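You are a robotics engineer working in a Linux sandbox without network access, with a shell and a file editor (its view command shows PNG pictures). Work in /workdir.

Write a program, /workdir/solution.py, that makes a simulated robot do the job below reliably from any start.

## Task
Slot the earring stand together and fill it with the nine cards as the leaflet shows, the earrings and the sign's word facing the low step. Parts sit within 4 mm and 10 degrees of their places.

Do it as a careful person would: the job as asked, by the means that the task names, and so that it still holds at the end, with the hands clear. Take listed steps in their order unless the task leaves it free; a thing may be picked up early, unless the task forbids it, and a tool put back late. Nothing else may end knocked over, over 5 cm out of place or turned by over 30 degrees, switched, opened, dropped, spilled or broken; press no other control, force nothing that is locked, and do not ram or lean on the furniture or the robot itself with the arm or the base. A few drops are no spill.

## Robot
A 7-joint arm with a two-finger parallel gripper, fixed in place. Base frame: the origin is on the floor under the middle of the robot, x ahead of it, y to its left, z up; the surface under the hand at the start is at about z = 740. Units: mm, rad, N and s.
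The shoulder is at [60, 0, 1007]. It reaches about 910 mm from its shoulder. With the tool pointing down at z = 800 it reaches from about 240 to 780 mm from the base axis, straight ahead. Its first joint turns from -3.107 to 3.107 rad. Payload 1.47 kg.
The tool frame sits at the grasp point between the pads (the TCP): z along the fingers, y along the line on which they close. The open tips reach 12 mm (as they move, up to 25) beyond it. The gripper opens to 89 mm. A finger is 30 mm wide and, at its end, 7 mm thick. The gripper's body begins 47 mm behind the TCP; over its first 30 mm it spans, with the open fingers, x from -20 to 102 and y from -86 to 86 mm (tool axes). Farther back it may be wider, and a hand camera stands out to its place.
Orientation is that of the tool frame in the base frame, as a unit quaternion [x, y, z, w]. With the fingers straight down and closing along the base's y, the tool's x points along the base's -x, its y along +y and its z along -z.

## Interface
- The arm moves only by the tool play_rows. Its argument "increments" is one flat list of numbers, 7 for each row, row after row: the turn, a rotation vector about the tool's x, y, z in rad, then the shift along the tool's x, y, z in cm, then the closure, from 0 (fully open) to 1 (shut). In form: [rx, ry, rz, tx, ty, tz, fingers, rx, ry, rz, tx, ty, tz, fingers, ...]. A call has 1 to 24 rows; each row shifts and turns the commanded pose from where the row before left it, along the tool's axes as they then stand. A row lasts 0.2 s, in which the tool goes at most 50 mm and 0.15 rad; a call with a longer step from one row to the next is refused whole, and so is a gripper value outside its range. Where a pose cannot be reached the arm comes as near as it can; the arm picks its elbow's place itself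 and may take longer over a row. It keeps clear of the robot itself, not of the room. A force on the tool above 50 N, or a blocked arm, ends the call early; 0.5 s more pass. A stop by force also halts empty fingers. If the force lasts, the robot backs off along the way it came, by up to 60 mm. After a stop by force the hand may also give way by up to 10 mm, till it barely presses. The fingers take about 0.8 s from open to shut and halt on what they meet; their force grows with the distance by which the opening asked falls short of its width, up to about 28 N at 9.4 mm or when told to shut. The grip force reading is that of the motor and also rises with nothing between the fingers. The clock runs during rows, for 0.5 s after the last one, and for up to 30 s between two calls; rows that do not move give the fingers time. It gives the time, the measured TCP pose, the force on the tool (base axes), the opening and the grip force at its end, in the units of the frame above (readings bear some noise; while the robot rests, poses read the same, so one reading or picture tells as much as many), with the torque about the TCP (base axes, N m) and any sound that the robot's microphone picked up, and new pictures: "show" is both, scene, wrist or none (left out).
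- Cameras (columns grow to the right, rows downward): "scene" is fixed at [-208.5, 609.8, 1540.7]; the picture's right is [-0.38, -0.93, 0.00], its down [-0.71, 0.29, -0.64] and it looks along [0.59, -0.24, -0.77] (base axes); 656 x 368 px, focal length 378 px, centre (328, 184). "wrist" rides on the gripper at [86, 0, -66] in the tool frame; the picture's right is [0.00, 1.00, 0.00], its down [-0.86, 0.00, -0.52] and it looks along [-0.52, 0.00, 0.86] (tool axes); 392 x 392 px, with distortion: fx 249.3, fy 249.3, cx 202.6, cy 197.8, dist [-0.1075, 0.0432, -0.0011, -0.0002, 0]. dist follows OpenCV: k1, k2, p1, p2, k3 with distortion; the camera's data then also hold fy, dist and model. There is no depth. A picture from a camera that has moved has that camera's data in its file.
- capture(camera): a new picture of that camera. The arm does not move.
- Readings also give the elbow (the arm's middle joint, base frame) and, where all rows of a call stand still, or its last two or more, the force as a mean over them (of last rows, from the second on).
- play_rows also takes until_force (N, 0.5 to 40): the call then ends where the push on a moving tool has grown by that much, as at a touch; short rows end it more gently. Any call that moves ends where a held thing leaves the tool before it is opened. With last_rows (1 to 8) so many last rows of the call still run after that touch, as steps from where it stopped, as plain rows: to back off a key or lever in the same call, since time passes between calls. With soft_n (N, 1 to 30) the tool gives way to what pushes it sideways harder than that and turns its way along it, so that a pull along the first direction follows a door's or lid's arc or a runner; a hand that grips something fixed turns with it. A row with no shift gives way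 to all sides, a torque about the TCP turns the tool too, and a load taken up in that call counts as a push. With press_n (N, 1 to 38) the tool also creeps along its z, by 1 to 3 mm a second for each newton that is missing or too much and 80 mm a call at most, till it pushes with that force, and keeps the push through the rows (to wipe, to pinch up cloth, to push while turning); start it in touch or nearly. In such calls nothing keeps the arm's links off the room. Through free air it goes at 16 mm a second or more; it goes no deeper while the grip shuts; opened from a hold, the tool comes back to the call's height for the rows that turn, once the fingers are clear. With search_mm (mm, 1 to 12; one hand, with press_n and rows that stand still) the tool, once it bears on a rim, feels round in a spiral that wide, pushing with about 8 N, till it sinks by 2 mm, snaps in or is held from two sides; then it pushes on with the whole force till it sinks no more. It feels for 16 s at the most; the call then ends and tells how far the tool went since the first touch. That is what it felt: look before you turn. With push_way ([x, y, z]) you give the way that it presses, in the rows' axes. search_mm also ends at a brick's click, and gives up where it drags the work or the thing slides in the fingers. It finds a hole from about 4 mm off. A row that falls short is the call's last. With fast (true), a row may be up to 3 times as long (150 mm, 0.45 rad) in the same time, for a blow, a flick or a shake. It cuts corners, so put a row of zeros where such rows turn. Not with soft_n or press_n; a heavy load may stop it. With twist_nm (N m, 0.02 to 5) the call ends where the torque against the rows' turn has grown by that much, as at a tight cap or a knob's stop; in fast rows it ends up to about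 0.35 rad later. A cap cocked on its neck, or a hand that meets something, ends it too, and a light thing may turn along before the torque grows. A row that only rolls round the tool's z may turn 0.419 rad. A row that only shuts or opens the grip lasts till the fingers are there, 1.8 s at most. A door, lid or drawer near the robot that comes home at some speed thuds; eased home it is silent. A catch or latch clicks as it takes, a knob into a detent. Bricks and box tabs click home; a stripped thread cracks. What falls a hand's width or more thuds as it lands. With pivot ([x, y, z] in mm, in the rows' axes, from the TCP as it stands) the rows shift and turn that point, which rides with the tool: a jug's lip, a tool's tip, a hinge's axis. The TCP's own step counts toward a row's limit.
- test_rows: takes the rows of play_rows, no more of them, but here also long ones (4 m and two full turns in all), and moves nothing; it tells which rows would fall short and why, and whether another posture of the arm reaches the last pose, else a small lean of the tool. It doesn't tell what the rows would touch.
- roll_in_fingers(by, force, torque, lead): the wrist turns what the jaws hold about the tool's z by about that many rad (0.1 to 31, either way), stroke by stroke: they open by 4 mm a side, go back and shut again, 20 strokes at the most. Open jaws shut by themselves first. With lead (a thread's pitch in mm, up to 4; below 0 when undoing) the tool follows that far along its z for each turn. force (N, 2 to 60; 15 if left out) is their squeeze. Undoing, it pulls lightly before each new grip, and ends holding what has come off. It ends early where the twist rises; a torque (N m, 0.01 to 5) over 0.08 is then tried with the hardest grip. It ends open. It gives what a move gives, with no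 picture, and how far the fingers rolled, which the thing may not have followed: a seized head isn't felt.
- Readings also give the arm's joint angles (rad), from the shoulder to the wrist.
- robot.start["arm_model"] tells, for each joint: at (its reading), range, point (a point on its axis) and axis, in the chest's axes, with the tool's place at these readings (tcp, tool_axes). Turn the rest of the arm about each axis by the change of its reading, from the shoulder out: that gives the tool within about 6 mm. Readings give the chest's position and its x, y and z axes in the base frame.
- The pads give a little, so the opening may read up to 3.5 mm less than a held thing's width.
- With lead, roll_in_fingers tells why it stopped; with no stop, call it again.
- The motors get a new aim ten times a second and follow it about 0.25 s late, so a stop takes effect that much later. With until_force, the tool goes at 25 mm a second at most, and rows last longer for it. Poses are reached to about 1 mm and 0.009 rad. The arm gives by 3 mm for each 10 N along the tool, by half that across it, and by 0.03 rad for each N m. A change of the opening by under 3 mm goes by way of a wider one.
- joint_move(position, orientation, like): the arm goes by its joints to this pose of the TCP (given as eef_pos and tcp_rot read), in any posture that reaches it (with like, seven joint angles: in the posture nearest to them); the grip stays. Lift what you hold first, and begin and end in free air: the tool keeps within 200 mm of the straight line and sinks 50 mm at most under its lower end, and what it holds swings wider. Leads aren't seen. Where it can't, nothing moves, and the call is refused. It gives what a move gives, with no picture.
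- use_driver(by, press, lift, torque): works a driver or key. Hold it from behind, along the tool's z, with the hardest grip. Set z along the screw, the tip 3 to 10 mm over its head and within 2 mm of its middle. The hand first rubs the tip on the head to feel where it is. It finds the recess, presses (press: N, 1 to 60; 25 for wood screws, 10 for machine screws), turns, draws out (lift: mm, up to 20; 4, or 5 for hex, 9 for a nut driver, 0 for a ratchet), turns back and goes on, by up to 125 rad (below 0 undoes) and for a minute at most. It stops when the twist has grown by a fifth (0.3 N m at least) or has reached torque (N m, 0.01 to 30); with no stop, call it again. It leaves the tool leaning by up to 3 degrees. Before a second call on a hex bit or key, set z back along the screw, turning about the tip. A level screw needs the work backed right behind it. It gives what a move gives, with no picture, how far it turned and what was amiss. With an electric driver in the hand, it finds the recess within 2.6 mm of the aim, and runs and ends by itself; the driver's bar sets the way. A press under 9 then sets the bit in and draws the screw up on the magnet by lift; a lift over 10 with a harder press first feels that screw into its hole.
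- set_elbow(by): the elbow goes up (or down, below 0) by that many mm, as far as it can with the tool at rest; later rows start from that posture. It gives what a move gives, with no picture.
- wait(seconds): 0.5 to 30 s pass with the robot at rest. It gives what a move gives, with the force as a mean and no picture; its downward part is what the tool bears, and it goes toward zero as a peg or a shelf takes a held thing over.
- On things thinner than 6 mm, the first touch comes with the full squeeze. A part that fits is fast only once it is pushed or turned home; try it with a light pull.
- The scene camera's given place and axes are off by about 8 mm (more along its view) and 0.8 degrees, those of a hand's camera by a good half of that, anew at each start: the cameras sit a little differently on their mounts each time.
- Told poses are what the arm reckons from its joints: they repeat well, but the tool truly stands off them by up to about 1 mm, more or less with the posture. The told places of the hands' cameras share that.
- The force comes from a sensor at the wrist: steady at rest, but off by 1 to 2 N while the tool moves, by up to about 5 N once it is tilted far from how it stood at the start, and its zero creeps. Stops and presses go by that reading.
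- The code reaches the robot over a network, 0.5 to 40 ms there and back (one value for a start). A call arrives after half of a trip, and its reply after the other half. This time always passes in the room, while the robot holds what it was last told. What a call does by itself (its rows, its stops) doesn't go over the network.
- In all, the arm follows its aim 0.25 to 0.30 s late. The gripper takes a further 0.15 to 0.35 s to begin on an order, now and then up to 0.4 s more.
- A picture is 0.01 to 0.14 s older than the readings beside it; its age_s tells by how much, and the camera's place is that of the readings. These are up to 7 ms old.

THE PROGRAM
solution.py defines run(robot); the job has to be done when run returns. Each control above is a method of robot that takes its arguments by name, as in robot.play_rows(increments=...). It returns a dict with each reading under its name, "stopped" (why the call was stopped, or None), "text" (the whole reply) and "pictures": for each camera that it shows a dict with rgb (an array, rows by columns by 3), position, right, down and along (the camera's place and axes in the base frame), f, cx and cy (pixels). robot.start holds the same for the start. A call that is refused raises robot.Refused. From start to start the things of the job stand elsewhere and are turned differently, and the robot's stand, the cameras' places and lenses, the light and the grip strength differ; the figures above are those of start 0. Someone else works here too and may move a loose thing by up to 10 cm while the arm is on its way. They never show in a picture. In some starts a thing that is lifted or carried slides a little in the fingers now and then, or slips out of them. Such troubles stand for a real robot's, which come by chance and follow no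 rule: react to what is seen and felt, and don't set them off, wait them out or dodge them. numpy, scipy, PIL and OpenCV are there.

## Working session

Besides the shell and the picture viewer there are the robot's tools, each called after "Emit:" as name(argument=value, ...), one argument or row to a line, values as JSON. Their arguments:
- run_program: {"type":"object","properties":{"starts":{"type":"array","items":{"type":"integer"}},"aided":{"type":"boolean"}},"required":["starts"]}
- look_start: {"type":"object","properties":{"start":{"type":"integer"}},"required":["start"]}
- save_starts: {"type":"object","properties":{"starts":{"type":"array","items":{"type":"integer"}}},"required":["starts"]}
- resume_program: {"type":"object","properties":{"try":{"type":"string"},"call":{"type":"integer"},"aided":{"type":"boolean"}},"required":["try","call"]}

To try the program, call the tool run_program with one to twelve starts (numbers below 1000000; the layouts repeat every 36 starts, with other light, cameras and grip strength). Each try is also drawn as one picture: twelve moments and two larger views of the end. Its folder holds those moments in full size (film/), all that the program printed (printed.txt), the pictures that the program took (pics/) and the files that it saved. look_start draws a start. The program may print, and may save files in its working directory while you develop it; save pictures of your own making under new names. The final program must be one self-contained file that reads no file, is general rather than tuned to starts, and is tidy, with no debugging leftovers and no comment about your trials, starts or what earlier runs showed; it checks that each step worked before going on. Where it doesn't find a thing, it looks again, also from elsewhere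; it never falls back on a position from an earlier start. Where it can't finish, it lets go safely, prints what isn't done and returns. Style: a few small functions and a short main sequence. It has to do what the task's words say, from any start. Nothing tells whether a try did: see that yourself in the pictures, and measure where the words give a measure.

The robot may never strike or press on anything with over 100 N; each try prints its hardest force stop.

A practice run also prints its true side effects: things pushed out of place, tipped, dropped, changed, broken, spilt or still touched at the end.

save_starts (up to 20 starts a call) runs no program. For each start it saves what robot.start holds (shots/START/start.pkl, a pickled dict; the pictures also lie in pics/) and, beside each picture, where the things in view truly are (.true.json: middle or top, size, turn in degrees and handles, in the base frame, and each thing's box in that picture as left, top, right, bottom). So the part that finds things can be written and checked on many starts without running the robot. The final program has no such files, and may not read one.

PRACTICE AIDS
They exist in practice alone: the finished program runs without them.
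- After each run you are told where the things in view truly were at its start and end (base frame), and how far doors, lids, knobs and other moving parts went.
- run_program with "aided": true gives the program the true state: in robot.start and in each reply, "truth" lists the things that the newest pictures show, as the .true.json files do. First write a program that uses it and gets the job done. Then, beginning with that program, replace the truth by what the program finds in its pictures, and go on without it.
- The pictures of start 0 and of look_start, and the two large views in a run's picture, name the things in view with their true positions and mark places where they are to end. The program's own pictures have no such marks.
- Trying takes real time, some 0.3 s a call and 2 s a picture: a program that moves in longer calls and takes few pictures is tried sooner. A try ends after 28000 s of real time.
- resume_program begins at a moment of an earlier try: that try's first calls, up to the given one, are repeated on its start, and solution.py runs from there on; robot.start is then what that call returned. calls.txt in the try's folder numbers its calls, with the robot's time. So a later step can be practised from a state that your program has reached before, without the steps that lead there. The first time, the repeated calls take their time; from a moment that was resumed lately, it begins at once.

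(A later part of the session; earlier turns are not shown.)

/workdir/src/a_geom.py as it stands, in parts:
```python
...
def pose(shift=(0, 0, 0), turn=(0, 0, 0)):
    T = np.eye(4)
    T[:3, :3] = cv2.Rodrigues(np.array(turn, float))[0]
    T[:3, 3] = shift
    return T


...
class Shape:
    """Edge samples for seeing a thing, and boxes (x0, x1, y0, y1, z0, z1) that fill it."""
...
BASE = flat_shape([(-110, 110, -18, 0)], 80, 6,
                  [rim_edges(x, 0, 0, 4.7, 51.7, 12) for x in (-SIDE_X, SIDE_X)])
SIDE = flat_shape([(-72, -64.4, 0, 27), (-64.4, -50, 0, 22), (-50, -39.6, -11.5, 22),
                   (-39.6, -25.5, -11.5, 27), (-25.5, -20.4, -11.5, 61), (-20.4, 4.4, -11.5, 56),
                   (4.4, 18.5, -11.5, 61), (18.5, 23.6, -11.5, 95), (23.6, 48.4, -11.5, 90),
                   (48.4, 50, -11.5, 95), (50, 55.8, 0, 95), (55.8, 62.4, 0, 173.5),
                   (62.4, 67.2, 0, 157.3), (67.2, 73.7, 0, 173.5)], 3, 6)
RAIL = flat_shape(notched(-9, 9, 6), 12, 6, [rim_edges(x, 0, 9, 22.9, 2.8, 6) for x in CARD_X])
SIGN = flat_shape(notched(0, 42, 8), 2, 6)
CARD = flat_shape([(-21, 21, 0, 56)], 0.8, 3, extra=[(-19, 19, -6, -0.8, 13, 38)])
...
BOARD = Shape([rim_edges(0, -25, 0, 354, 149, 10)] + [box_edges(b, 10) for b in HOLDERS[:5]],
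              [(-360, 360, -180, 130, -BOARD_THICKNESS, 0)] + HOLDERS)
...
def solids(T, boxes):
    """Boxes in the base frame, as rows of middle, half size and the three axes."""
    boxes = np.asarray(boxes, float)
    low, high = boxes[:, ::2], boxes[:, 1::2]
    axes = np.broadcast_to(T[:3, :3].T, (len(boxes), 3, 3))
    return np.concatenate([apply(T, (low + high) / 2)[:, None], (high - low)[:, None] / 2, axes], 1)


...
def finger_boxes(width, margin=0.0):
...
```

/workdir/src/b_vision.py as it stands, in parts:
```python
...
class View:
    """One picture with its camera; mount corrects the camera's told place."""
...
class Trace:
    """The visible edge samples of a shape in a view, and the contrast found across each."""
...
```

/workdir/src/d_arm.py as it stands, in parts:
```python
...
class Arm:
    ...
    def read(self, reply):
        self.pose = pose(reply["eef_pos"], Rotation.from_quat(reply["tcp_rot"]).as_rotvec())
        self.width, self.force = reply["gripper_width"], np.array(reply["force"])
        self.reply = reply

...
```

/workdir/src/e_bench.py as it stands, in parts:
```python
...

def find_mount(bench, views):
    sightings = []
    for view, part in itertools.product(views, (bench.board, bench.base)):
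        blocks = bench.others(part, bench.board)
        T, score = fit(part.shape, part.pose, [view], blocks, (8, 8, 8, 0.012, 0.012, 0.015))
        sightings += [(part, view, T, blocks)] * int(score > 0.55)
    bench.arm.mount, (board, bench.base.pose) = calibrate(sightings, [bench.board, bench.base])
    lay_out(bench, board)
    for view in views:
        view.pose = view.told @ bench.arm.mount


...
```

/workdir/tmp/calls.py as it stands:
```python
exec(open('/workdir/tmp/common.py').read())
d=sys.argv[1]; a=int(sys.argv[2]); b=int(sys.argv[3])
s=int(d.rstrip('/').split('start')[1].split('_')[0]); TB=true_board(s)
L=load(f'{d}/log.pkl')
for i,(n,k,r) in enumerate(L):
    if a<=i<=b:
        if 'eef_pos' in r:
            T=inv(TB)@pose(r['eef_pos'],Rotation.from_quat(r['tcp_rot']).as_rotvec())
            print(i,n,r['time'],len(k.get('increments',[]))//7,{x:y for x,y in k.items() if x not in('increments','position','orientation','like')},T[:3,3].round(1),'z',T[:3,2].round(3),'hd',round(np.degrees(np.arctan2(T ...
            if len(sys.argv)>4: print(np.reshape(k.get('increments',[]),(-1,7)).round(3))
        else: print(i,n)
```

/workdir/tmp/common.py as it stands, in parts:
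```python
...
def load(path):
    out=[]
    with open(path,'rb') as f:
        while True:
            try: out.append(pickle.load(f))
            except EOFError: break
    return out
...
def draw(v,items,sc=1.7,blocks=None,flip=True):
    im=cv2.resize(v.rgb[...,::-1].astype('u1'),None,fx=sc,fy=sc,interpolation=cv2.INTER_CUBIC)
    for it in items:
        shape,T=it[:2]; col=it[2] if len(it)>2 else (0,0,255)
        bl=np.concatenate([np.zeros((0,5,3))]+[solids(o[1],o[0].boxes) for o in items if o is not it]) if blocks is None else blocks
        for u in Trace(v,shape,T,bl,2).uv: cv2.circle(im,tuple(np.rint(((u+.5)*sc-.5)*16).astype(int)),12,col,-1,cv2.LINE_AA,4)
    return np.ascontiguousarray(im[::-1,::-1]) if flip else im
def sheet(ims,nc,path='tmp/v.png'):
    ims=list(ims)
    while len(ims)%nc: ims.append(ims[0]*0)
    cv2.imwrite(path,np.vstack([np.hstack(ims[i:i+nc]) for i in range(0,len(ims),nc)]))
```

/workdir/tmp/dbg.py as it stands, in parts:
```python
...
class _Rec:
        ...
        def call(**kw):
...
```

```bash
cd /workdir; for s in 12 15 22; do echo == $s; cut -c1-220 runs/010_start$s/notes.txt | tail -n +7; done
```

```text
== 12
27   fit pick SIDE 0.78 [ 0.8  0.2 -0.1 -0.1  0.1 -0.1]
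30 gripped left side 6.0 [-0.2  0.3 -0.5] 27.3
33   fit see_hold SIDE 0.74 [ 0.2  0.7 -0.4 -0.2  0.2 -0. ]
33   fit see_stand STAND 0.79 [ 0.4 -0.2 -0.1 -0.   0.   0.1]
33   fit see_stand BASE 0.79 [ 0.   0.  -0.  -0.1  0.   0. ]
35    # play_rows 66.6 ["stopped in row 13: the force on the tool changed by as much as was asked; the commanded pose now lies on the row's line, as far along as the tool got"] | stopped in row 13: the force on the tool 
35 inserted left side [-0.   0.1 -0.1  0.2  0.   0.1] [-0.4  0.1  0.5]
39   fit pick SIDE 0.72 [ 0.7 -0.3  0.1  0.1  0.1 -0. ]
42 gripped right side 6.0 [0.2 0.3 0.1] 27.3
45   fit see_hold SIDE 0.79 [ 0.3  0.7 -0.4 -0.2  0.3 -0. ]
45   fit see_stand STAND 0.78 [-0.4 -0.7  0.2  0.1  0.  -0. ]
45   fit see_stand BASE 0.78 [-0.   0.1 -0.1  0.  -0.  -0.1]
47 inserted right side [ 1.1 -0.4  0.3  0.   0.2 -0.1] [1.2 0.8 2.6]
51   fit pick RAIL 0.81 [-1.  -0.3 -0.3 -0.1 -0.   0. ]
54 gripped low rail 24.0 [0.3 0.4 0.3] 27.7
58   fit see_hold RAIL 0.69 [-0.1  0.8  0.1 -0.1 -0.   0.2]
58   fit see_stand STAND 0.7 [-0.1  0.8  0.1  0.  -0.  -0.1]
58   fit see_stand SIDE 0.68 [-0.6  0.  -0.  -0.1 -0.   0. ]
58   fit see_stand SIDE 0.67 [ 0.1 -0.2  0.   0.1 -0.  -0.1]
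60    # play_rows 120.9 ["stopped in row 9: the force on the tool changed by as much as was asked; the commanded pose now lies on the row's line, as far along as the tool got"] | stopped in row 9: the force on the tool c
60 inserted low rail [ 0.1  0.3 -4.2  0.1 -0.   0.1] [-0.2 -0.2  0.1]
65   fit pick RAIL 0.8 [-0.8 -0.4 -0.3 -0.1 -0.   0. ]
68 gripped middle rail 24.0 [0.4 0.1 1. ] 28.0
72   fit see_hold RAIL 0.73 [-0.5  0.5  0.6 -0.  -0.1  0.2]
72   fit see_stand STAND 0.64 [ 0.1 -1.   0.1  0.1 -0.   0.1]
72   fit see_stand SIDE 0.68 [ 0.7  0.  -0.1  0.1  0.  -0. ]
72   fit see_stand SIDE 0.55 [ 0.1  0.1 -0.1 -0.1  0.  -0. ]
74    # play_rows 154.9 ["stopped in row 13: the force on the tool changed by as much as was asked; the commanded pose now lies on the row's line, as far along as the tool got"] | stopped in row 13: the force on the tool
74 inserted middle rail [ 0.1  0.3  0.1 -0.   0.  -0.1] [ 0.3  0.3 -0.1]
79   fit pick RAIL 0.72 [-0.8 -0.4 -0.3 -0.2 -0.   0.1]
82 gripped top rail 24.0 [-0.1  0.1 -0.4] 27.6
86   fit see_hold RAIL 0.72 [-0.4  0.4 -0.1 -0.2 -0.1  0.2]
86   fit see_stand STAND 0.68 [-0.3  0.1  0.   0.   0.   0.1]
86   fit see_stand SIDE 0.66 [ 0.3 -0.1 -0.  -0.   0.1 -0.1]
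86   fit see_stand SIDE 0.75 [ 0.3  0.  -0.  -0.1  0.1  0. ]
88    # play_rows 189.0 ["stopped in row 11: the force on the tool changed by as much as was asked; the commanded pose now lies on the row's line, as far along as the tool got"] | stopped in row 11: the force on the tool
88 inserted top rail [-0.5  0.4 -3.7 -0.4 -0.1  0.1] [-0.4 -0.4  0. ]
92   fit pick CARD 0.66 [-0.4  3.3 -0.1 -0.3  0.   0.3]
95 gripped red disc 1.9 [-1.6 -2.3  0.5] 24.5
98   fit see_hold CARD 0.7 [-0.6  0.4  0.  -0.1  0.2  0.2]
98   fit see_stand STAND 0.61 [ 0.1  0.1  0.2  0.  -0.1 -0. ]
98   fit see_stand RAIL 0.59 [-0.   0.4 -0.  -0.   0.  -0.1]
100    # play_rows 212.4 ["stopped in row 11: the force on the tool changed by as much as was asked; the commanded pose now lies on the row's line, as far along as the tool got"] | stopped in row 11: the force on the too
100 inserted red disc [ 0.2  0.3 -1.2  0.   0.  -0.1] [0.2 0.1 0.3]
104   fit pick CARD 0.5 [ 0.1  2.4 -0.   0.3 -0.  -0.2]
107 gripped teal disc 1.9 [-1.6 -1.8  0.3] 24.2
110   fit see_hold CARD 0.67 [-0.4  0.6 -0.3 -0.2  0.   0.2]
110   fit see_stand STAND 0.65 [-0.2  0.1  0.   0.   0.1  0.2]
110   fit see_stand RAIL 0.59 [-0.1 -0.1  0.   0.   0.  -0.1]
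112    # play_rows 234.6 ["stopped in row 10: the force on the tool changed by as much as was asked; the commanded pose now lies on the row's line, as far along as the tool got"] | stopped in row 10: the force on the too
112 inserted teal disc [ 0.3 -0.3 -0.5  0.1  0.  -0.2] [0.2 0.3 0.3]
116   fit pick CARD 0.7 [-0.1  2.8 -0.  -0.   0.  -0.3]
119 gripped yellow disc 1.9 [-1.7 -2.   1. ] 23.9
123   fit see_hold CARD 0.62 [-0.3  1.  -0.1 -0.1  0.   0.2]
123   fit see_stand STAND 0.57 [-0.2  0.1 -0.3 -0.   0.   0.1]
123   fit see_stand RAIL 0.56 [-0.2 -0.2  0.   0.  -0.  -0.1]
125    # play_rows 260.5 ["stopped in row 11: the force on the tool changed by as much as was asked; the commanded pose now lies on the row's line, as far along as the tool got"] | stopped in row 11: the force on the too
125 inserted yellow disc [ 0.3  0.9 -0.9 -0.2  0.2 -0.2] [0.1 0.1 0.8]
129   fit pick CARD 0.69 [-0.3  2.2 -0.   0.1  0.  -0.1]
132 gripped teal drop 1.9 [-1.6 -1.9  0.1] 24.4
135   fit see_hold CARD 0.72 [-0.5  0.5 -0.1 -0.2 -0.   0.2]
135   fit see_stand STAND 0.53 [ 0.2 -0.4  0.8 -0.1 -0.2 -0.3]
135   fit see_stand RAIL 0.74 [ 0.   0.1 -0.  -0.   0.   0. ]
137    # play_rows 284.8 ["stopped in row 12: the force on the tool changed by as much as was asked; the commanded pose now lies on the row's line, as far along as the tool got"] | stopped in row 12: the force on the too
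137 inserted teal drop [ 0.2  0.5 -0.4 -0.2 -0.1  0.1] [0.  0.  0.6]
141   fit pick CARD 0.49 [-0.6 -2.7 -0.  -0.1 -0.  -0.3]
144 gripped yellow drop 1.9 [ 0.  -0.3  0.1] 24.4
147   fit see_hold CARD 0.7 [-0.1  0.6  0.1 -0.3  0.   0.2]
147   fit see_stand STAND 0.48 [0.3 0.3 0.  0.1 0.1 0.1]
147   fit see_stand RAIL 0.71 [-0.1  0.   0.  -0.   0.  -0. ]
149    # play_rows 308.7 ["stopped in row 11: the force on the tool changed by as much as was asked; the commanded pose now lies on the row's line, as far along as the tool got"] | stopped in row 11: the force on the too
149 inserted yellow drop [ 0.6  0.4 -0.2  0.2 -0.1 -0.2] [0.  0.2 0.7]
153   fit pick CARD 0.46 [-1.1 -2.8 -0.1  0.2  0.   0.1]
156 gripped red drop 1.9 [-0.1  0.  -0.3] 24.0
159   fit see_hold CARD 0.68 [-0.3  0.5 -0.2 -0.1  0.   0.2]
159   fit see_stand STAND 0.5 [-0.6  0.1 -0.2  0.   0.1  0.1]
159   fit see_stand RAIL 0.6 [ 0.  -0.2  0.1  0.   0.   0. ]
161    # play_rows 333.0 ["stopped in row 11: the force on the tool changed by as much as was asked; the commanded pose now lies on the row's line, as far along as the tool got"] | stopped in row 11: the force on the too
161 inserted red drop [ 0.2  0.5 -0.4 -0.2  0.1 -0. ] [0.  0.  0.5]
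165   fit pick CARD 0.56 [ 1.8  1.8  0.2  0.9 -0.  -0.6]
168 gripped yellow bar 1.9 [-1.7 -2.3  0.4] 24.2
172   fit see_hold CARD 0.67 [-1.1  0.5 -1.  -0.2  0.2  0.2]
172   fit see_stand STAND 0.43 [ 0.4 -0.3  0.1 -0.1 -0.2 -0.3]
172   fit see_stand RAIL 0.69 [-0.1  0.1 -0.1 -0.  -0.   0. ]
174    # play_rows 359.2 ["stopped in row 11: the force on the tool changed by as much as was asked; the commanded pose now lies on the row's line, as far along as the tool got"] | stopped in row 11: the force on the too
174 inserted yellow bar [ 0.1  0.3  0.5  0.3 -0.   0.1] [ 0.  -0.2  0.6]
178   fit pick CARD 0.68 [-0.1  2.2 -0.   0.2  0.  -0.1]
181 gripped red bar 1.9 [-2.  -2.4  0.3] 24.2
185   fit see_hold CARD 0.67 [-0.3  0.8 -0.3 -0.1  0.   0.2]
185   fit see_stand STAND 0.42 [ 0.1  0.3 -0.5  0.   0.1  0.1]
185   fit see_stand RAIL 0.51 [-0.2 -0.3  0.   0.1  0.   0. ]
187    # play_rows 385.8 ["stopped in row 12: the force on the tool changed by as much as was asked; the commanded pose now lies on the row's line, as far along as the tool got"] | stopped in row 12: the force on the too
187 inserted red bar [ 0.1  1.  -0.6  0.1  0.1 -0. ] [-0.2 -0.2  0.7]
191   fit pick CARD 0.64 [ 1.1  2.1  0.1  0.6 -0.  -0.8]
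194 gripped teal bar 1.9 [-2.  -2.6  0.5] 24.5
198   fit see_hold CARD 0.69 [ 0.2  0.8  0.5 -0.1 -0.   0. ]
198   fit see_stand STAND 0.39 [-0.8  0.   0.1  0.   0.1  0.1]
198   fit see_stand RAIL 0.42 [ 0.2 -0.1  0.   0.   0.  -0. ]
200    # play_rows 411.6 ["stopped in row 10: the force on the tool changed by as much as was asked; the commanded pose now lies on the row's line, as far along as the tool got"] | stopped in row 10: the force on the too
200 inserted teal bar [ 0.2 -0.2 -1.5  0.1  0.2  0.2] [-0.3 -0.1  0.6]
204   fit pick SIGN 0.71 [-0.2 -0.  -0.1 -0.   0.   0.1]
207 gripped sign 4.0 [-0.4 -0.7 -0.2] 26.3
210   fit see_hold SIGN 0.81 [ 0.   0.1  0.  -0.   0.   0.2]
210   fit see_stand STAND 0.36 [ 0.7 -1.1 -0.4 -0.  -0.2 -0.5]
210   fit see_stand SIDE 0.8 [ 0.1 -0.3  0.1 -0.1  0.   0.1]
210   fit see_stand SIDE 0.36 [ 0.   0.  -0.  -0.1 -0.  -0. ]
212    # play_rows 439.0 ["stopped in row 22: the force on the tool changed by as much as was asked; the commanded pose now lies on the row's line, as far along as the tool got"] | stopped in row 22: the force on the too
212 inserted sign [ 0.4  0.4 -1.  -0.2 -0.  -0.4] [ 0.1 -0.2  0. ]
== 15
23   fit pick SIDE 0.69 [ 0.3 -1.1  0.   0.4  0.  -0. ]
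26 gripped left side 5.9 [ 0.  -0.1  0.4] 27.8
29   fit see_hold SIDE 0.72 [-0.1  0.3  0.2  0.1 -0.1  0.1]
29   fit see_stand STAND 0.78 [-0.1 -0.2 -1.  -0.   0.1 -0. ]
29   fit see_stand BASE 0.79 [ 0.1 -0.  -0.1 -0.   0.  -0. ]
31    # play_rows 61.8 ["stopped in row 12: the force on the tool changed by as much as was asked; the commanded pose now lies on the row's line, as far along as the tool got"] | stopped in row 12: the force on the tool 
31 inserted left side [-0.5 -0.1 -1.5 -0.1 -0.1 -0.1] [-0.6  0.2  0.7]
35   fit pick SIDE 0.68 [ 0.4 -1.2  0.1  0.3  0.   0. ]
38 gripped right side 5.9 [-0.1 -0.2  0.2] 27.8
41   fit see_hold SIDE 0.73 [ 0.   0.3  0.4 -0.1 -0.1  0. ]
41   fit see_stand STAND 0.75 [-0.2 -0.4  1.3  0.   0.1  0.2]
41   fit see_stand BASE 0.8 [ 0.1  0.2 -0.   0.1 -0.  -0.1]
43    # play_rows 85.7 ["stopped in row 13: the force on the tool changed by as much as was asked; the commanded pose now lies on the row's line, as far along as the tool got"] | stopped in row 13: the force on the tool 
43 inserted right side [ 0.1  0.3 -0.3  0.   0.   0.1] [-0.2 -0.2  0.8]
47   fit pick RAIL 0.79 [-0.3  1.3 -0.6  0.  -0.  -0. ]
50 gripped low rail 24.1 [-0.2  0.2  0.4] 27.7
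54   fit see_hold RAIL 0.65 [-0.8  0.9 -0.5 -0.1  0.1  0.2]
54   fit see_stand STAND 0.66 [-0.1  0.4 -0.1 -0.  -0.1 -0.3]
54   fit see_stand SIDE 0.67 [-0.7 -0.1 -0.  -0.  -0.   0.1]
54   fit see_stand SIDE 0.63 [-0.  -0.3  0.1  0.2  0.  -0. ]
56    # play_rows 116.7 ["stopped in row 12: the force on the tool changed by as much as was asked; the commanded pose now lies on the row's line, as far along as the tool got"] | stopped in row 12: the force on the tool
56 inserted low rail [-0.1 -0.2 -0.4 -0.1  0.1 -0.1] [ 0.1 -0.5  0.6]
61   fit pick RAIL 0.7 [-0.3  1.2 -0.5 -0.  -0.  -0.1]
64 gripped middle rail 26.3 [0.4 1.2 2.8] 28.4
68   fit see_hold RAIL 0.64 [-0.5  1.3 -2.  -0.1  0.   0.4]
68   fit see_stand STAND 0.67 [-0.3 -0.7  0.1  0.1  0.   0.4]
68   fit see_stand SIDE 0.69 [ 0.6  0.2 -0.1  0.2  0.  -0.2]
68   fit see_stand SIDE 0.62 [ 0.1 -0.1 -0.1 -0.1  0.  -0. ]
70    # play_rows 151.4 ["stopped in row 13: the force on the tool changed by as much as was asked; the commanded pose now lies on the row's line, as far along as the tool got"] | stopped in row 13: the force on the tool
70 inserted middle rail [ 0.3  0.6 -0.2  0.2 -0.1  0. ] [0.3 0.2 1.1]
75   fit pick RAIL 0.68 [-0.3  1.6 -0.5  0.   0.1  0. ]
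78 gripped top rail 24.1 [-0.3 -0.6  0. ] 28.0
82   fit see_hold RAIL 0.47 [-1.9  0.4 -0.9 -0.1  0.2  0. ]
82   fit see_stand STAND 0.59 [ 0.  -0.3  0.1 -0.  -0.1  0.1]
82   fit see_stand SIDE 0.54 [ 0.6 -0.3  0.3 -0.1  0.2 -0.2]
82   fit see_stand SIDE 0.64 [ 0.2  0.1 -0.  -0.1  0.  -0. ]
84    # play_rows 185.8 ["stopped in row 13: the force on the tool changed by as much as was asked; the commanded pose now lies on the row's line, as far along as the tool got"] | stopped in row 13: the force on the tool
84 inserted top rail [-0.6  0.  -1.4 -0.1 -0.4  0.1] [0.  0.3 0.5]
88   fit pick CARD 0.47 [ 0.1  2.3 -0.  -0.   0.  -0.1]
91 gripped red disc 1.9 [-1.4 -0.9  0.3] 24.9
94   fit see_hold CARD 0.57 [-0.2  0.9  0.2 -0.2  0.1 -0.1]
94   fit see_stand STAND 0.59 [ 0.3  0.3  0.1  0.  -0.1 -0.2]
94   fit see_stand RAIL 0.56 [-0.3  0.6 -0.  -0.1  0.  -0.1]
96    # play_rows 208.2 ["stopped in row 7: the force on the tool changed by as much as was asked; the commanded pose now lies on the row's line, as far along as the tool got"] | stopped in row 7: the force on the tool c
96 inserted red disc [ 0.  -0.1 -6.8  0.1 -0.1 -0. ] [-0.2  0.   0.1]
100   fit pick CARD 0.42 [ 0.  -2.6  0.1  0.4 -0.   0.3]
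103 gripped teal disc 1.9 [-0.5 -0.2  0.3] 23.4
106   fit see_hold CARD 0.55 [-0.6  1.2 -0.4 -0.1  0.1 -0.1]
106   fit see_stand STAND 0.56 [-0.3  0.3 -0.2  0.1  0.   0.2]
106   fit see_stand RAIL 0.58 [ 0.3  0.1  0.  -0.   0.  -0.1]
108    # play_rows 230.8 ["stopped in row 11: the force on the tool changed by as much as was asked; the commanded pose now lies on the row's line, as far along as the tool got"] | stopped in row 11: the force on the too
108 inserted teal disc [-0.3  0.6 -0.8 -0.1  0.3 -0.2] [-0.2  0.1  0.8]
112   fit pick CARD 0.51 [ 0.3 -2.   0.1  0.6 -0.   0.1]
115 gripped yellow disc 1.9 [1.3 1.9 0.7] 23.8
119   fit see_hold CARD 0.6 [-0.4  1.  -0.4 -0.2 -0.  -0.1]
119   fit see_stand STAND 0.52 [ 0.1  0.5 -0.5 -0.1 -0.  -0.3]
119   fit see_stand RAIL 0.55 [ 0.2 -0.3 -0.   0.1  0.   0.1]
121    # play_rows 256.8 ["stopped in row 10: the force on the tool changed by as much as was asked; the commanded pose now lies on the row's line, as far along as the tool got"] | stopped in row 10: the force on the too
121 inserted yellow disc [ 0.6 -0.1 -1.2 -0.2  0.1 -0.1] [-0.2  0.4  0.9]
125   fit pick CARD 0.42 [ 0.5  2.2 -0.   0.6 -0.  -0.4]
128 gripped teal drop 1.9 [-0.3  0.3  0.6] 24.1
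131   fit see_hold CARD 0.52 [ 0.2  1.2  0.1 -0.  -0.1 -0.2]
131   fit see_stand STAND 0.53 [ 0.1 -0.6  0.8 -0.  -0.1  0.1]
131   fit see_stand RAIL 0.75 [-0.  -0.1  0.  -0.   0.   0. ]
133    # play_rows 280.7 ["stopped in row 11: the force on the tool changed by as much as was asked; the commanded pose now lies on the row's line, as far along as the tool got"] | stopped in row 11: the force on the too
133 inserted teal drop [ 0.1  1.  -1.  -0.1 -0.1  0.2] [0.1 0.  1. ]
137   fit pick CARD 0.47 [ 0.1 -1.9  0.1  0.3 -0.   0.1]
140 gripped yellow drop 1.9 [0.1 1.  0.2] 24.1
143   fit see_hold CARD 0.58 [ 0.   1.   0.1 -0.1  0.  -0.1]
143   fit see_stand STAND 0.5 [-0.  -0.1 -0.1 -0.1  0.1  0. ]
143   fit see_stand RAIL 0.61 [-0.1  0.2  0.1 -0.   0.  -0.1]
145    # play_rows 305.2 ["stopped in row 11: the force on the tool changed by as much as was asked; the commanded pose now lies on the row's line, as far along as the tool got"] | stopped in row 11: the force on the too
145 inserted yellow drop [-0.3  0.1 -0.6  0.   0.1  0. ] [-0.2  0.3  0.7]
149   fit pick CARD 0.48 [ 0.  -2.4  0.1  0.2 -0.   0.1]
152 gripped red drop 1.9 [-0.7  0.2  0.2] 24.3
155   fit see_hold CARD 0.54 [-0.2  0.8  0.1 -0.2  0.  -0. ]
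155   fit see_stand STAND 0.5 [-0.4  0.1 -0.2 -0.1  0.1 -0. ]
155   fit see_stand RAIL 0.66 [ 0.2 -0.5  0.1  0.1 -0.   0. ]
157    # play_rows 329.5 ["stopped in row 11: the force on the tool changed by as much as was asked; the commanded pose now lies on the row's line, as far along as the tool got"] | stopped in row 11: the force on the too
157 inserted red drop [ 0.5  0.6 -0.5  0.1 -0.   0.3] [-0.2  0.1  0.6]
161   fit pick CARD 0.59 [ 0.9  2.1  0.1  0.6 -0.  -0.3]
164 gripped yellow bar 1.9 [-1.9 -2.2  1.4] 24.3
168   fit see_hold CARD 0.5 [-0.6  0.5 -0.4 -0.2  0.2  0.1]
168   fit see_stand STAND 0.42 [ 0.4 -0.3  0.8  0.  -0.  -0.1]
168   fit see_stand RAIL 0.64 [-0.2 -0.3 -0.   0.  -0.   0.1]
170    # play_rows 355.7 ["stopped in row 12: the force on the tool changed by as much as was asked; the commanded pose now lies on the row's line, as far along as the tool got"] | stopped in row 12: the force on the too
170 inserted yellow bar [-0.3  0.3 -0.1  0.   0.2 -0. ] [0.  0.2 0.7]
174   fit pick CARD 0.48 [ 0.5 -2.3  0.1  0.3  0.  -0.1]
177 gripped red bar 1.9 [-0.7  0.   0. ] 24.2
181   fit see_hold CARD 0.57 [ 0.   1.   0.  -0.3  0.  -0.1]
181   fit see_stand STAND 0.36 [-0.2  0.1  0.  -0.   0.   0. ]
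181   fit see_stand RAIL 0.44 [-0.4  0.   0.1 -0.   0.   0.1]
183    # play_rows 382.2 ["stopped in row 11: the force on the tool changed by as much as was asked; the commanded pose now lies on the row's line, as far along as the tool got"] | stopped in row 11: the force on the too
183 inserted red bar [ 0.5  0.2 -0.   0.2 -0.3  0. ] [-0.4  0.4  0.5]
187   fit pick CARD 0.5 [-0.1 -1.6  0.   0.5 -0.   0.2]
190 gripped teal bar 1.9 [-0.1  0.2  0. ] 24.7
194   fit see_hold CARD 0.57 [-0.4  1.  -0.2 -0.3  0.  -0.1]
194   fit see_stand STAND 0.35 [-0.3  0.2 -0.3 -0.   0.1  0.1]
194   fit see_stand RAIL 0.34 [ 0.1 -0.4  0.   0.1  0.   0. ]
196    # play_rows 408.2 ["stopped in row 11: the force on the tool changed by as much as was asked; the commanded pose now lies on the row's line, as far along as the tool got"] | stopped in row 11: the force on the too
196 inserted teal bar [ 0.3  0.3 -1.2  0.3 -0.2  0.1] [0.1 0.3 0.8]
200   fit pick SIGN 0.68 [-0.4  0.3 -0.1 -0.   0.   0.2]
203 gripped sign 4.1 [-2.4 -1.4  0.5] 25.6
206   fit see_hold SIGN 0.6 [ 0.   0.8 -0.7 -0.2 -0.2  0.3]
206   fit see_stand STAND 0.35 [-0.  -0.8 -0.2  0.1 -0.1 -0.4]
206   fit see_stand SIDE 0.68 [ 0.1 -0.   0.1 -0.1  0.   0.1]
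206   fit see_stand SIDE 0.26 [-0.3  0.1  0.  -0.1 -0.   0. ]
208    # play_rows 435.1 ["stopped in row 17: the force on the tool changed by as much as was asked; the commanded pose now lies on the row's line, as far along as the tool got"] | stopped in row 17: the force on the too
208 inserted sign [ 0.   0.4 -5.9  0.1 -0.2 -0.3] [-0.3  0.   1. ]
== 22
27   fit pick SIDE 0.76 [ 1.2  1.6 -0.  -0.6  0.2 -0. ]
30 gripped left side 6.1 [-0.3 -0.1  0.2] 26.8
33   fit see_hold SIDE 0.73 [ 0.6  1.6 -0.3 -0.4  0.1  0.1]
33   fit see_stand STAND 0.73 [ 0.6 -0.1  0.7  0.  -0.1 -0. ]
33   fit see_stand BASE 0.74 [-0.   0.   0.1  0.1 -0.   0. ]
35    # play_rows 65.5 ["stopped in row 13: the force on the tool changed by as much as was asked; the commanded pose now lies on the row's line, as far along as the tool got"] | stopped in row 13: the force on the tool 
35 inserted left side [ 0.5 -0.4 -0.   0.1  0.2 -0.2] [-0.1 -0.4  0.2]
39   fit pick SIDE 0.75 [ 2.2  0.9  0.  -0.4  0.   0.2]
42 gripped right side 6.1 [-0.1 -0.2 -0.3] 27.3
45   fit see_hold SIDE 0.71 [-0.1  1.7  0.2 -0.4  0.3  0.1]
45   fit see_stand STAND 0.76 [-0.8  0.2 -0.7  0.  -0.  -0. ]
45   fit see_stand BASE 0.73 [ 0.1 -0.1 -0.1  0.2 -0.   0. ]
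47    # play_rows 88.8 ["stopped in row 13: the force on the tool changed by as much as was asked; the commanded pose now lies on the row's line, as far along as the tool got"] | stopped in row 13: the force on the tool 
47 inserted right side [-0.  -0.2 -1.1 -0.2 -0.1 -0.2] [-0.2 -0.2  0.1]
51   fit pick RAIL 0.8 [ 0.4 -2.1  0.  -0.1  0.2  0.2]
54 gripped low rail 24.1 [ 0.1  0.2 -0.3] 27.7
58   fit see_hold RAIL 0.63 [-1.9 -1.2  0.4  0.   0.4 -0. ]
58   fit see_stand STAND 0.63 [-0.2 -0.6  0.3  0.1 -0.1 -0.1]
58   fit see_stand SIDE 0.58 [-0.4  0.4  0.   0.3 -0.  -0. ]
58   fit see_stand SIDE 0.61 [-0.3 -0.  -0.   0.  -0.  -0. ]
60    # play_rows 119.0 ["stopped in row 12: the force on the tool changed by as much as was asked; the commanded pose now lies on the row's line, as far along as the tool got"] | stopped in row 12: the force on the tool
60 inserted low rail [-0.3 -0.  -1.3  0.1  0.3 -0.3] [ 0.2 -0.5  0.7]
65   fit pick RAIL 0.67 [ 0.1 -2.3  0.5 -0.3  0.1  0.1]
68 gripped middle rail 26.1 [0.1 0.3 2.2] 27.6
72   fit see_hold RAIL 0.66 [-1.2 -1.3 -1.1 -0.   0.4 -0. ]
72   fit see_stand STAND 0.6 [ 0.3 -0.1  0.   0.1  0.   0.1]
72   fit see_stand SIDE 0.61 [ 0.1 -0.2  0.1 -0.2  0.   0.1]
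72   fit see_stand SIDE 0.52 [ 0.   0.  -0.1 -0.   0.   0. ]
74    # play_rows 152.8 ["stopped in row 12: the force on the tool changed by as much as was asked; the commanded pose now lies on the row's line, as far along as the tool got"] | stopped in row 12: the force on the tool
74 inserted middle rail [-0.5  0.4 -1.2 -0.   0.3 -0.2] [-0.2 -0.2  0.3]
79   fit pick RAIL 0.3 [-1.1 -1.8 -0.  -0.  -0.   0.2]
82 gripped top rail 0.0 [-0.1  0.2  0.1] 22.5
86   fit see_hold RAIL 0.21 [ 0.4  0.4 -0.1  0.  -0.  -0.3]
86   fit see_stand STAND 0.62 [-0.2 -0.   0.6  0.   0.   0.2]
86   fit see_stand SIDE 0.59 [-0.1  0.  -0.2  0.  -0.  -0.1]
86   fit see_stand SIDE 0.69 [ 0.   0.1 -0.2 -0.1 -0.  -0. ]
88 inserted top rail [ 0.6  0.2  2.5 -0.1 -0.   0. ] [ 0.   0.  -0.2]
92   fit pick CARD 0.62 [ 0.1  3.1 -0.  -0.9  0.   0.4]
95 gripped red disc 2.0 [-0.7 -0.5  0.2] 24.6
98   fit see_hold CARD 0.56 [-0.4  0.7 -0.4  0.2  0.  -0.3]
98   fit see_stand STAND 0.55 [ 0.4  0.1 -0.2  0.1  0.   0. ]
98   fit see_stand RAIL 0.59 [ 0.1  0.1  0.  -0.1 -0.  -0. ]
100    # play_rows 210.3 ["stopped in row 11: the force on the tool changed by as much as was asked; the commanded pose now lies on the row's line, as far along as the tool got"] | stopped in row 11: the force on the too
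100 inserted red disc [-0.6  0.5 -0.8 -0.2  0.1  0.3] [0.6 0.5 0.5]
104   fit pick CARD 0.44 [-0.6 -1.8 -0.   0.2  0.  -0. ]
107 gripped teal disc 2.0 [-0.1  0.2  0.3] 24.4
110   fit see_hold CARD 0.48 [ 0.1 -0.3  0.  -0.2 -0.   0.1]
110   fit see_stand STAND 0.54 [-0.1  0.  -0.4  0.1 -0.  -0.1]
110   fit see_stand RAIL 0.55 [ 0.3 -0.7 -0.   0.1  0.   0.1]
112    # play_rows 231.8 ["stopped in row 6: the force on the tool changed by as much as was asked; the commanded pose now lies on the row's line, as far along as the tool got"] | stopped in row 6: the force on the tool 
112 inserted teal disc [ 0.   0.3 -7.4  0.1 -0.3 -0.1] [-0.2  0.1 -0.3]
116   fit pick CARD 0.62 [ 0.   3.  -0.  -0.6  0.  -0.1]
119 gripped yellow disc 2.0 [-1.4 -1.   0.2] 24.0
123   fit see_hold CARD 0.49 [ 0.2  0.7  0.1 -0.  -0.  -0.2]
123   fit see_stand STAND 0.51 [ 0.   0.1 -0.1  0.1  0.  -0.1]
123   fit see_stand RAIL 0.54 [-0.2 -0.2 -0.   0.  -0.   0. ]
125    # play_rows 256.4 ["stopped in row 5: the force on the tool changed by as much as was asked; the commanded pose now lies on the row's line, as far along as the tool got"] | stopped in row 5: the force on the tool 
125 inserted yellow disc [ 0.4  0.8 -8.  -0.1  0.  -0.1] [0.4 0.5 0.5]
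129   fit pick CARD 0.68 [ 0.1  3.5 -0.  -0.6  0.   0.1]
132 gripped teal drop 2.0 [-0.9 -0.7  0.3] 24.5
135   fit see_hold CARD 0.52 [-0.2  0.8 -0.4  0.2  0.  -0.3]
135   fit see_stand STAND 0.44 [ 0.1 -0.4  1.  -0.2 -0.1  0. ]
135   fit see_stand RAIL 0.57 [ 0.1  0.1 -0.  -0.   0.  -0. ]
137    # play_rows 279.8 ["stopped in row 11: the force on the tool changed by as much as was asked; the commanded pose now lies on the row's line, as far along as the tool got"] | stopped in row 11: the force on the too
137 inserted teal drop [-0.4  0.6 -1.1 -0.   0.1 -0.1] [0.5 0.8 0.8]
141   fit pick CARD 0.47 [-0.9 -3.5 -0.  -0.3  0.  -0.1]
144 gripped yellow drop 2.0 [0.8 0.7 0.5] 23.8
147   fit see_hold CARD 0.49 [ 0.1  0.4  0.1  0.2 -0.  -0.2]
147   fit see_stand STAND 0.4 [ 0.  -0.5 -0.  -0.2  0.  -0. ]
147   fit see_stand RAIL 0.51 [ 0.  -0.3 -0.   0.1  0.   0. ]
149    # play_rows 302.8 ["stopped in row 9: the force on the tool changed by as much as was asked; the commanded pose now lies on the row's line, as far along as the tool got"] | stopped in row 9: the force on the tool 
149 inserted yellow drop [ 0.6  0.8 -0.8 -0.2  0.   0.1] [0.3 0.1 0.8]
153   fit pick CARD 0.53 [ 0.2  2.   0.  -0.2 -0.  -0.2]
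156 gripped red drop 2.0 [-0.7 -0.7  0.3] 24.6
159   fit see_hold CARD 0.55 [-0.   0.7 -0.2  0.2  0.  -0.2]
159   fit see_stand STAND 0.36 [-0.9 -0.  -0.2 -0.2  0.  -0.2]
159   fit see_stand RAIL 0.51 [ 0.2 -0.2  0.   0.  -0.   0.1]
161    # play_rows 326.1 ["stopped in row 8: the force on the tool changed by as much as was asked; the commanded pose now lies on the row's line, as far along as the tool got"] | stopped in row 8: the force on the tool 
161 inserted red drop [ 0.3  1.  -6.  -0.5 -0.2 -0.1] [0.3 0.2 0.4]
165   fit pick CARD 0.54 [ 0.6  1.5  0.   0.3 -0.  -0.6]
168 gripped yellow bar 2.0 [-1.5 -1.4  0.6] 24.3
172   fit see_hold CARD 0.51 [-0.8 -1.5 -0.2 -0.1  0.1  0.4]
172   fit see_stand STAND 0.38 [ 0.6 -0.2  0.6  0.  -0.  -0.1]
172   fit see_stand RAIL 0.16 [-0.  0. -0. -0.  0. -0.]
174 inserted yellow bar [ 0.2 -0.7  3.5 -0.2 -0.1 -0. ] [-0.1  0.   0. ]
178   fit pick CARD 0.65 [ 0.2  2.4  0.   0.1  0.  -0.2]
181 gripped red bar 2.0 [-0.8 -0.7  0.3] 24.2
185   fit see_hold CARD 0.47 [-0.5 -1.5 -0.1 -0.3  0.   0.5]
185   fit see_stand STAND 0.36 [ 0.  -0.3  0.   0.1  0.   0. ]
185   fit see_stand RAIL 0.19 [-0.  -0.1 -0.   0.   0.  -0. ]
187 inserted red bar [-0.1 -0.   2.9 -0.3  0.1 -0.2] [-0.3  0.   0.1]
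188    # play_rows 379.6 ['heard: thud'] | None
191   fit pick CARD 0.57 [ 0.7  2.   0.   0.4 -0.  -0.4]
194 gripped teal bar 2.0 [-1.3 -1.2  0.2] 23.6
198   fit see_hold CARD 0.57 [-1.3 -1.5 -0.4 -0.1  0.2  0.4]
198   fit see_stand STAND 0.33 [-0.8  0.7  0.1 -0.   0.   0.1]
198   fit see_stand RAIL 0.14 [-0.   0.1 -0.  -0.   0.   0. ]
200 inserted teal bar [ 0.3 -0.1  3.6  0.2 -0.1  0. ] [-0.4  0.   0.1]
204   fit pick SIGN 0.65 [ 0.1 -0.3  0.2  0.1 -0.1  0.3]
207 gripped sign 4.1 [0.4 0.6 0.1] 25.7
210   fit see_hold SIGN 0.64 [ 0.6 -1.2  0.1  0.3  0.4 -0.1]
210   fit see_stand STAND 0.32 [ 0.6 -0.2 -0.5 -0.   0.  -0.2]
210   fit see_stand SIDE 0.66 [ 0.1 -0.2 -0.1 -0.1 -0.1  0.1]
210   fit see_stand SIDE 0.54 [ 0.4  0.1 -0.1 -0.   0.   0. ]
212    # play_rows 429.6 ["stopped in row 21: the force on the tool changed by as much as was asked; the commanded pose now lies on the row's line, as far along as the tool got"] | stopped in row 21: the force on the too
212 inserted sign [ 0.3  0.3 -0.2  0.   0.4 -0.1] [-0.8 -0.6  0.8]
```

```bash
cd /workdir; cat >> tmp/common.py <<'EOF'
SH={'BASE':BASE,'SIDE':SIDE,'RAIL':RAIL,'SIGN':SIGN,'CARD':CARD,'BOARD':BOARD}
_cache={}
def run_data(d):
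    if d not in _cache:
        _cache.clear()
        L=load(f'{d}/log.pkl'); F=load(f'{d}/fits.pkl')
        for f in F:
            f['sh']=SH.get(f['shape']) or Shape([f['geom'][0]],f['geom'][1])
        _cache[d]=(L,F)
    return _cache[d]
def view_at(L,i,P=None):
    last=[r for n,k,r in L[:i+1] if 'eef_pos' in r][-1]
    T=pose(last['eef_pos'],Rotation.from_quat(last['tcp_rot']).as_rotvec())
    v=View(L[i][2]['pictures']['wrist'],np.eye(4),solids(T,finger_boxes(last['gripper_width'],1.5))); v.tool=T; v.call=i; v.truth=L[i][2].get('truth'); v.width=last['gripper_width']
    if P is not None: v.pose=P
    return v
EOF
cat > tmp/show.py <<'EOF'
# usage: show.py scale ncols run:call[:n] ...
exec(open('/workdir/tmp/common.py').read())
sc=float(sys.argv[1]); nc=int(sys.argv[2]); ims=[]; d=None
for a in sys.argv[3:]:
    p=a.split(':')
    if p[0]: d=glob.glob(f'/workdir/runs/{p[0].replace("s","_start")}')[0]
    L,F=run_data(d); i=int(p[1])
    fs=[f for f in F if any(c==i for c,_ in f['views']) and f['who']!='find_mount']
    if len(p)>2: fs=[f for f in fs if f['shape'] in p[2].split(',')]
    P=dict(fs[-1]['views'])[i] if fs else None
    v=view_at(L,i,P); im=draw(v,[],sc,flip=False)
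    best={}
    for f in fs:
        key=(f['shape'],tuple((f['T'][:3,3]/40).round()))
        if key not in best or f['score']>best[key]['score']: best[key]=f
    for f in best.values():
        col={'STAND':(0,255,0)}.get(f['shape'],(0,0,255) if f['score']>.5 else (255,0,255))
        for u in Trace(v,f['sh'],f['T'],f['blocks'],2).uv: cv2.circle(im,tuple(np.rint(((u+.5)*sc-.5)*16).astype(int)),12,col,-1,cv2.LINE_AA,4)
    cv2.putText(im,a,(5,20),0,.7,(0,0,255),2); ims.append(im)
sheet(ims,nc,'/workdir/tmp/v.png')
EOF
python tmp/show.py 1.6 3 010s15:68 :88 :94 :194 010s22:33 :123; python tmp/calls.py runs/010_start15 61 67
```

```text
61 capture
62 play_rows 129.8 2 {} [ 244.2 -105.    47.3] z [ 0.002 -0.214 -0.977] hd -0.1 F [-0.1, 0.1, 0.5] M [0.0, -0.03, 0.0] w 36.3 0.1 
63 play_rows 131.8 7 {'until_force': 6} [ 244.  -103.6   28.8] z [ 0.002 -0.214 -0.977] hd -0.2 F [0.5, -0.4, 2.6] M [0.07, -0.02, -0.01] w 36.3 0.1 
64 play_rows 134.2 7 {} [ 243.8 -103.3   28.6] z [ 0.004 -0.211 -0.977] hd -0.0 F [0.4, 1.2, 2.8] M [0.08, -0.03, 0.01] w 26.3 28.4 
65 play_rows 136.2 7 {'until_force': 12} [ 244.4 -103.9   48. ] z [ 0.002 -0.214 -0.977] hd -0.1 F [-0.4, 0.0, -0.3] M [0.0, -0.07, -0.01] w 25.2 28.0 
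66 play_rows 141.6 24 {} [125.1 -58.  279.7] z [ 0.113 -0.002 -0.994] hd 86.9 F [0.0, -0.1, 0.1] M [0.02, 0.0, 0.01] w 25.2 27.8 
67 play_rows 147.0 24 {} [ -1.4  -7.8 118.7] z [-0.003 -0.003 -1.   ] hd -179.8 F [-0.1, 0.2, -0.5] M [-0.03, -0.03, 0.0] w 25.2 28.0 
```

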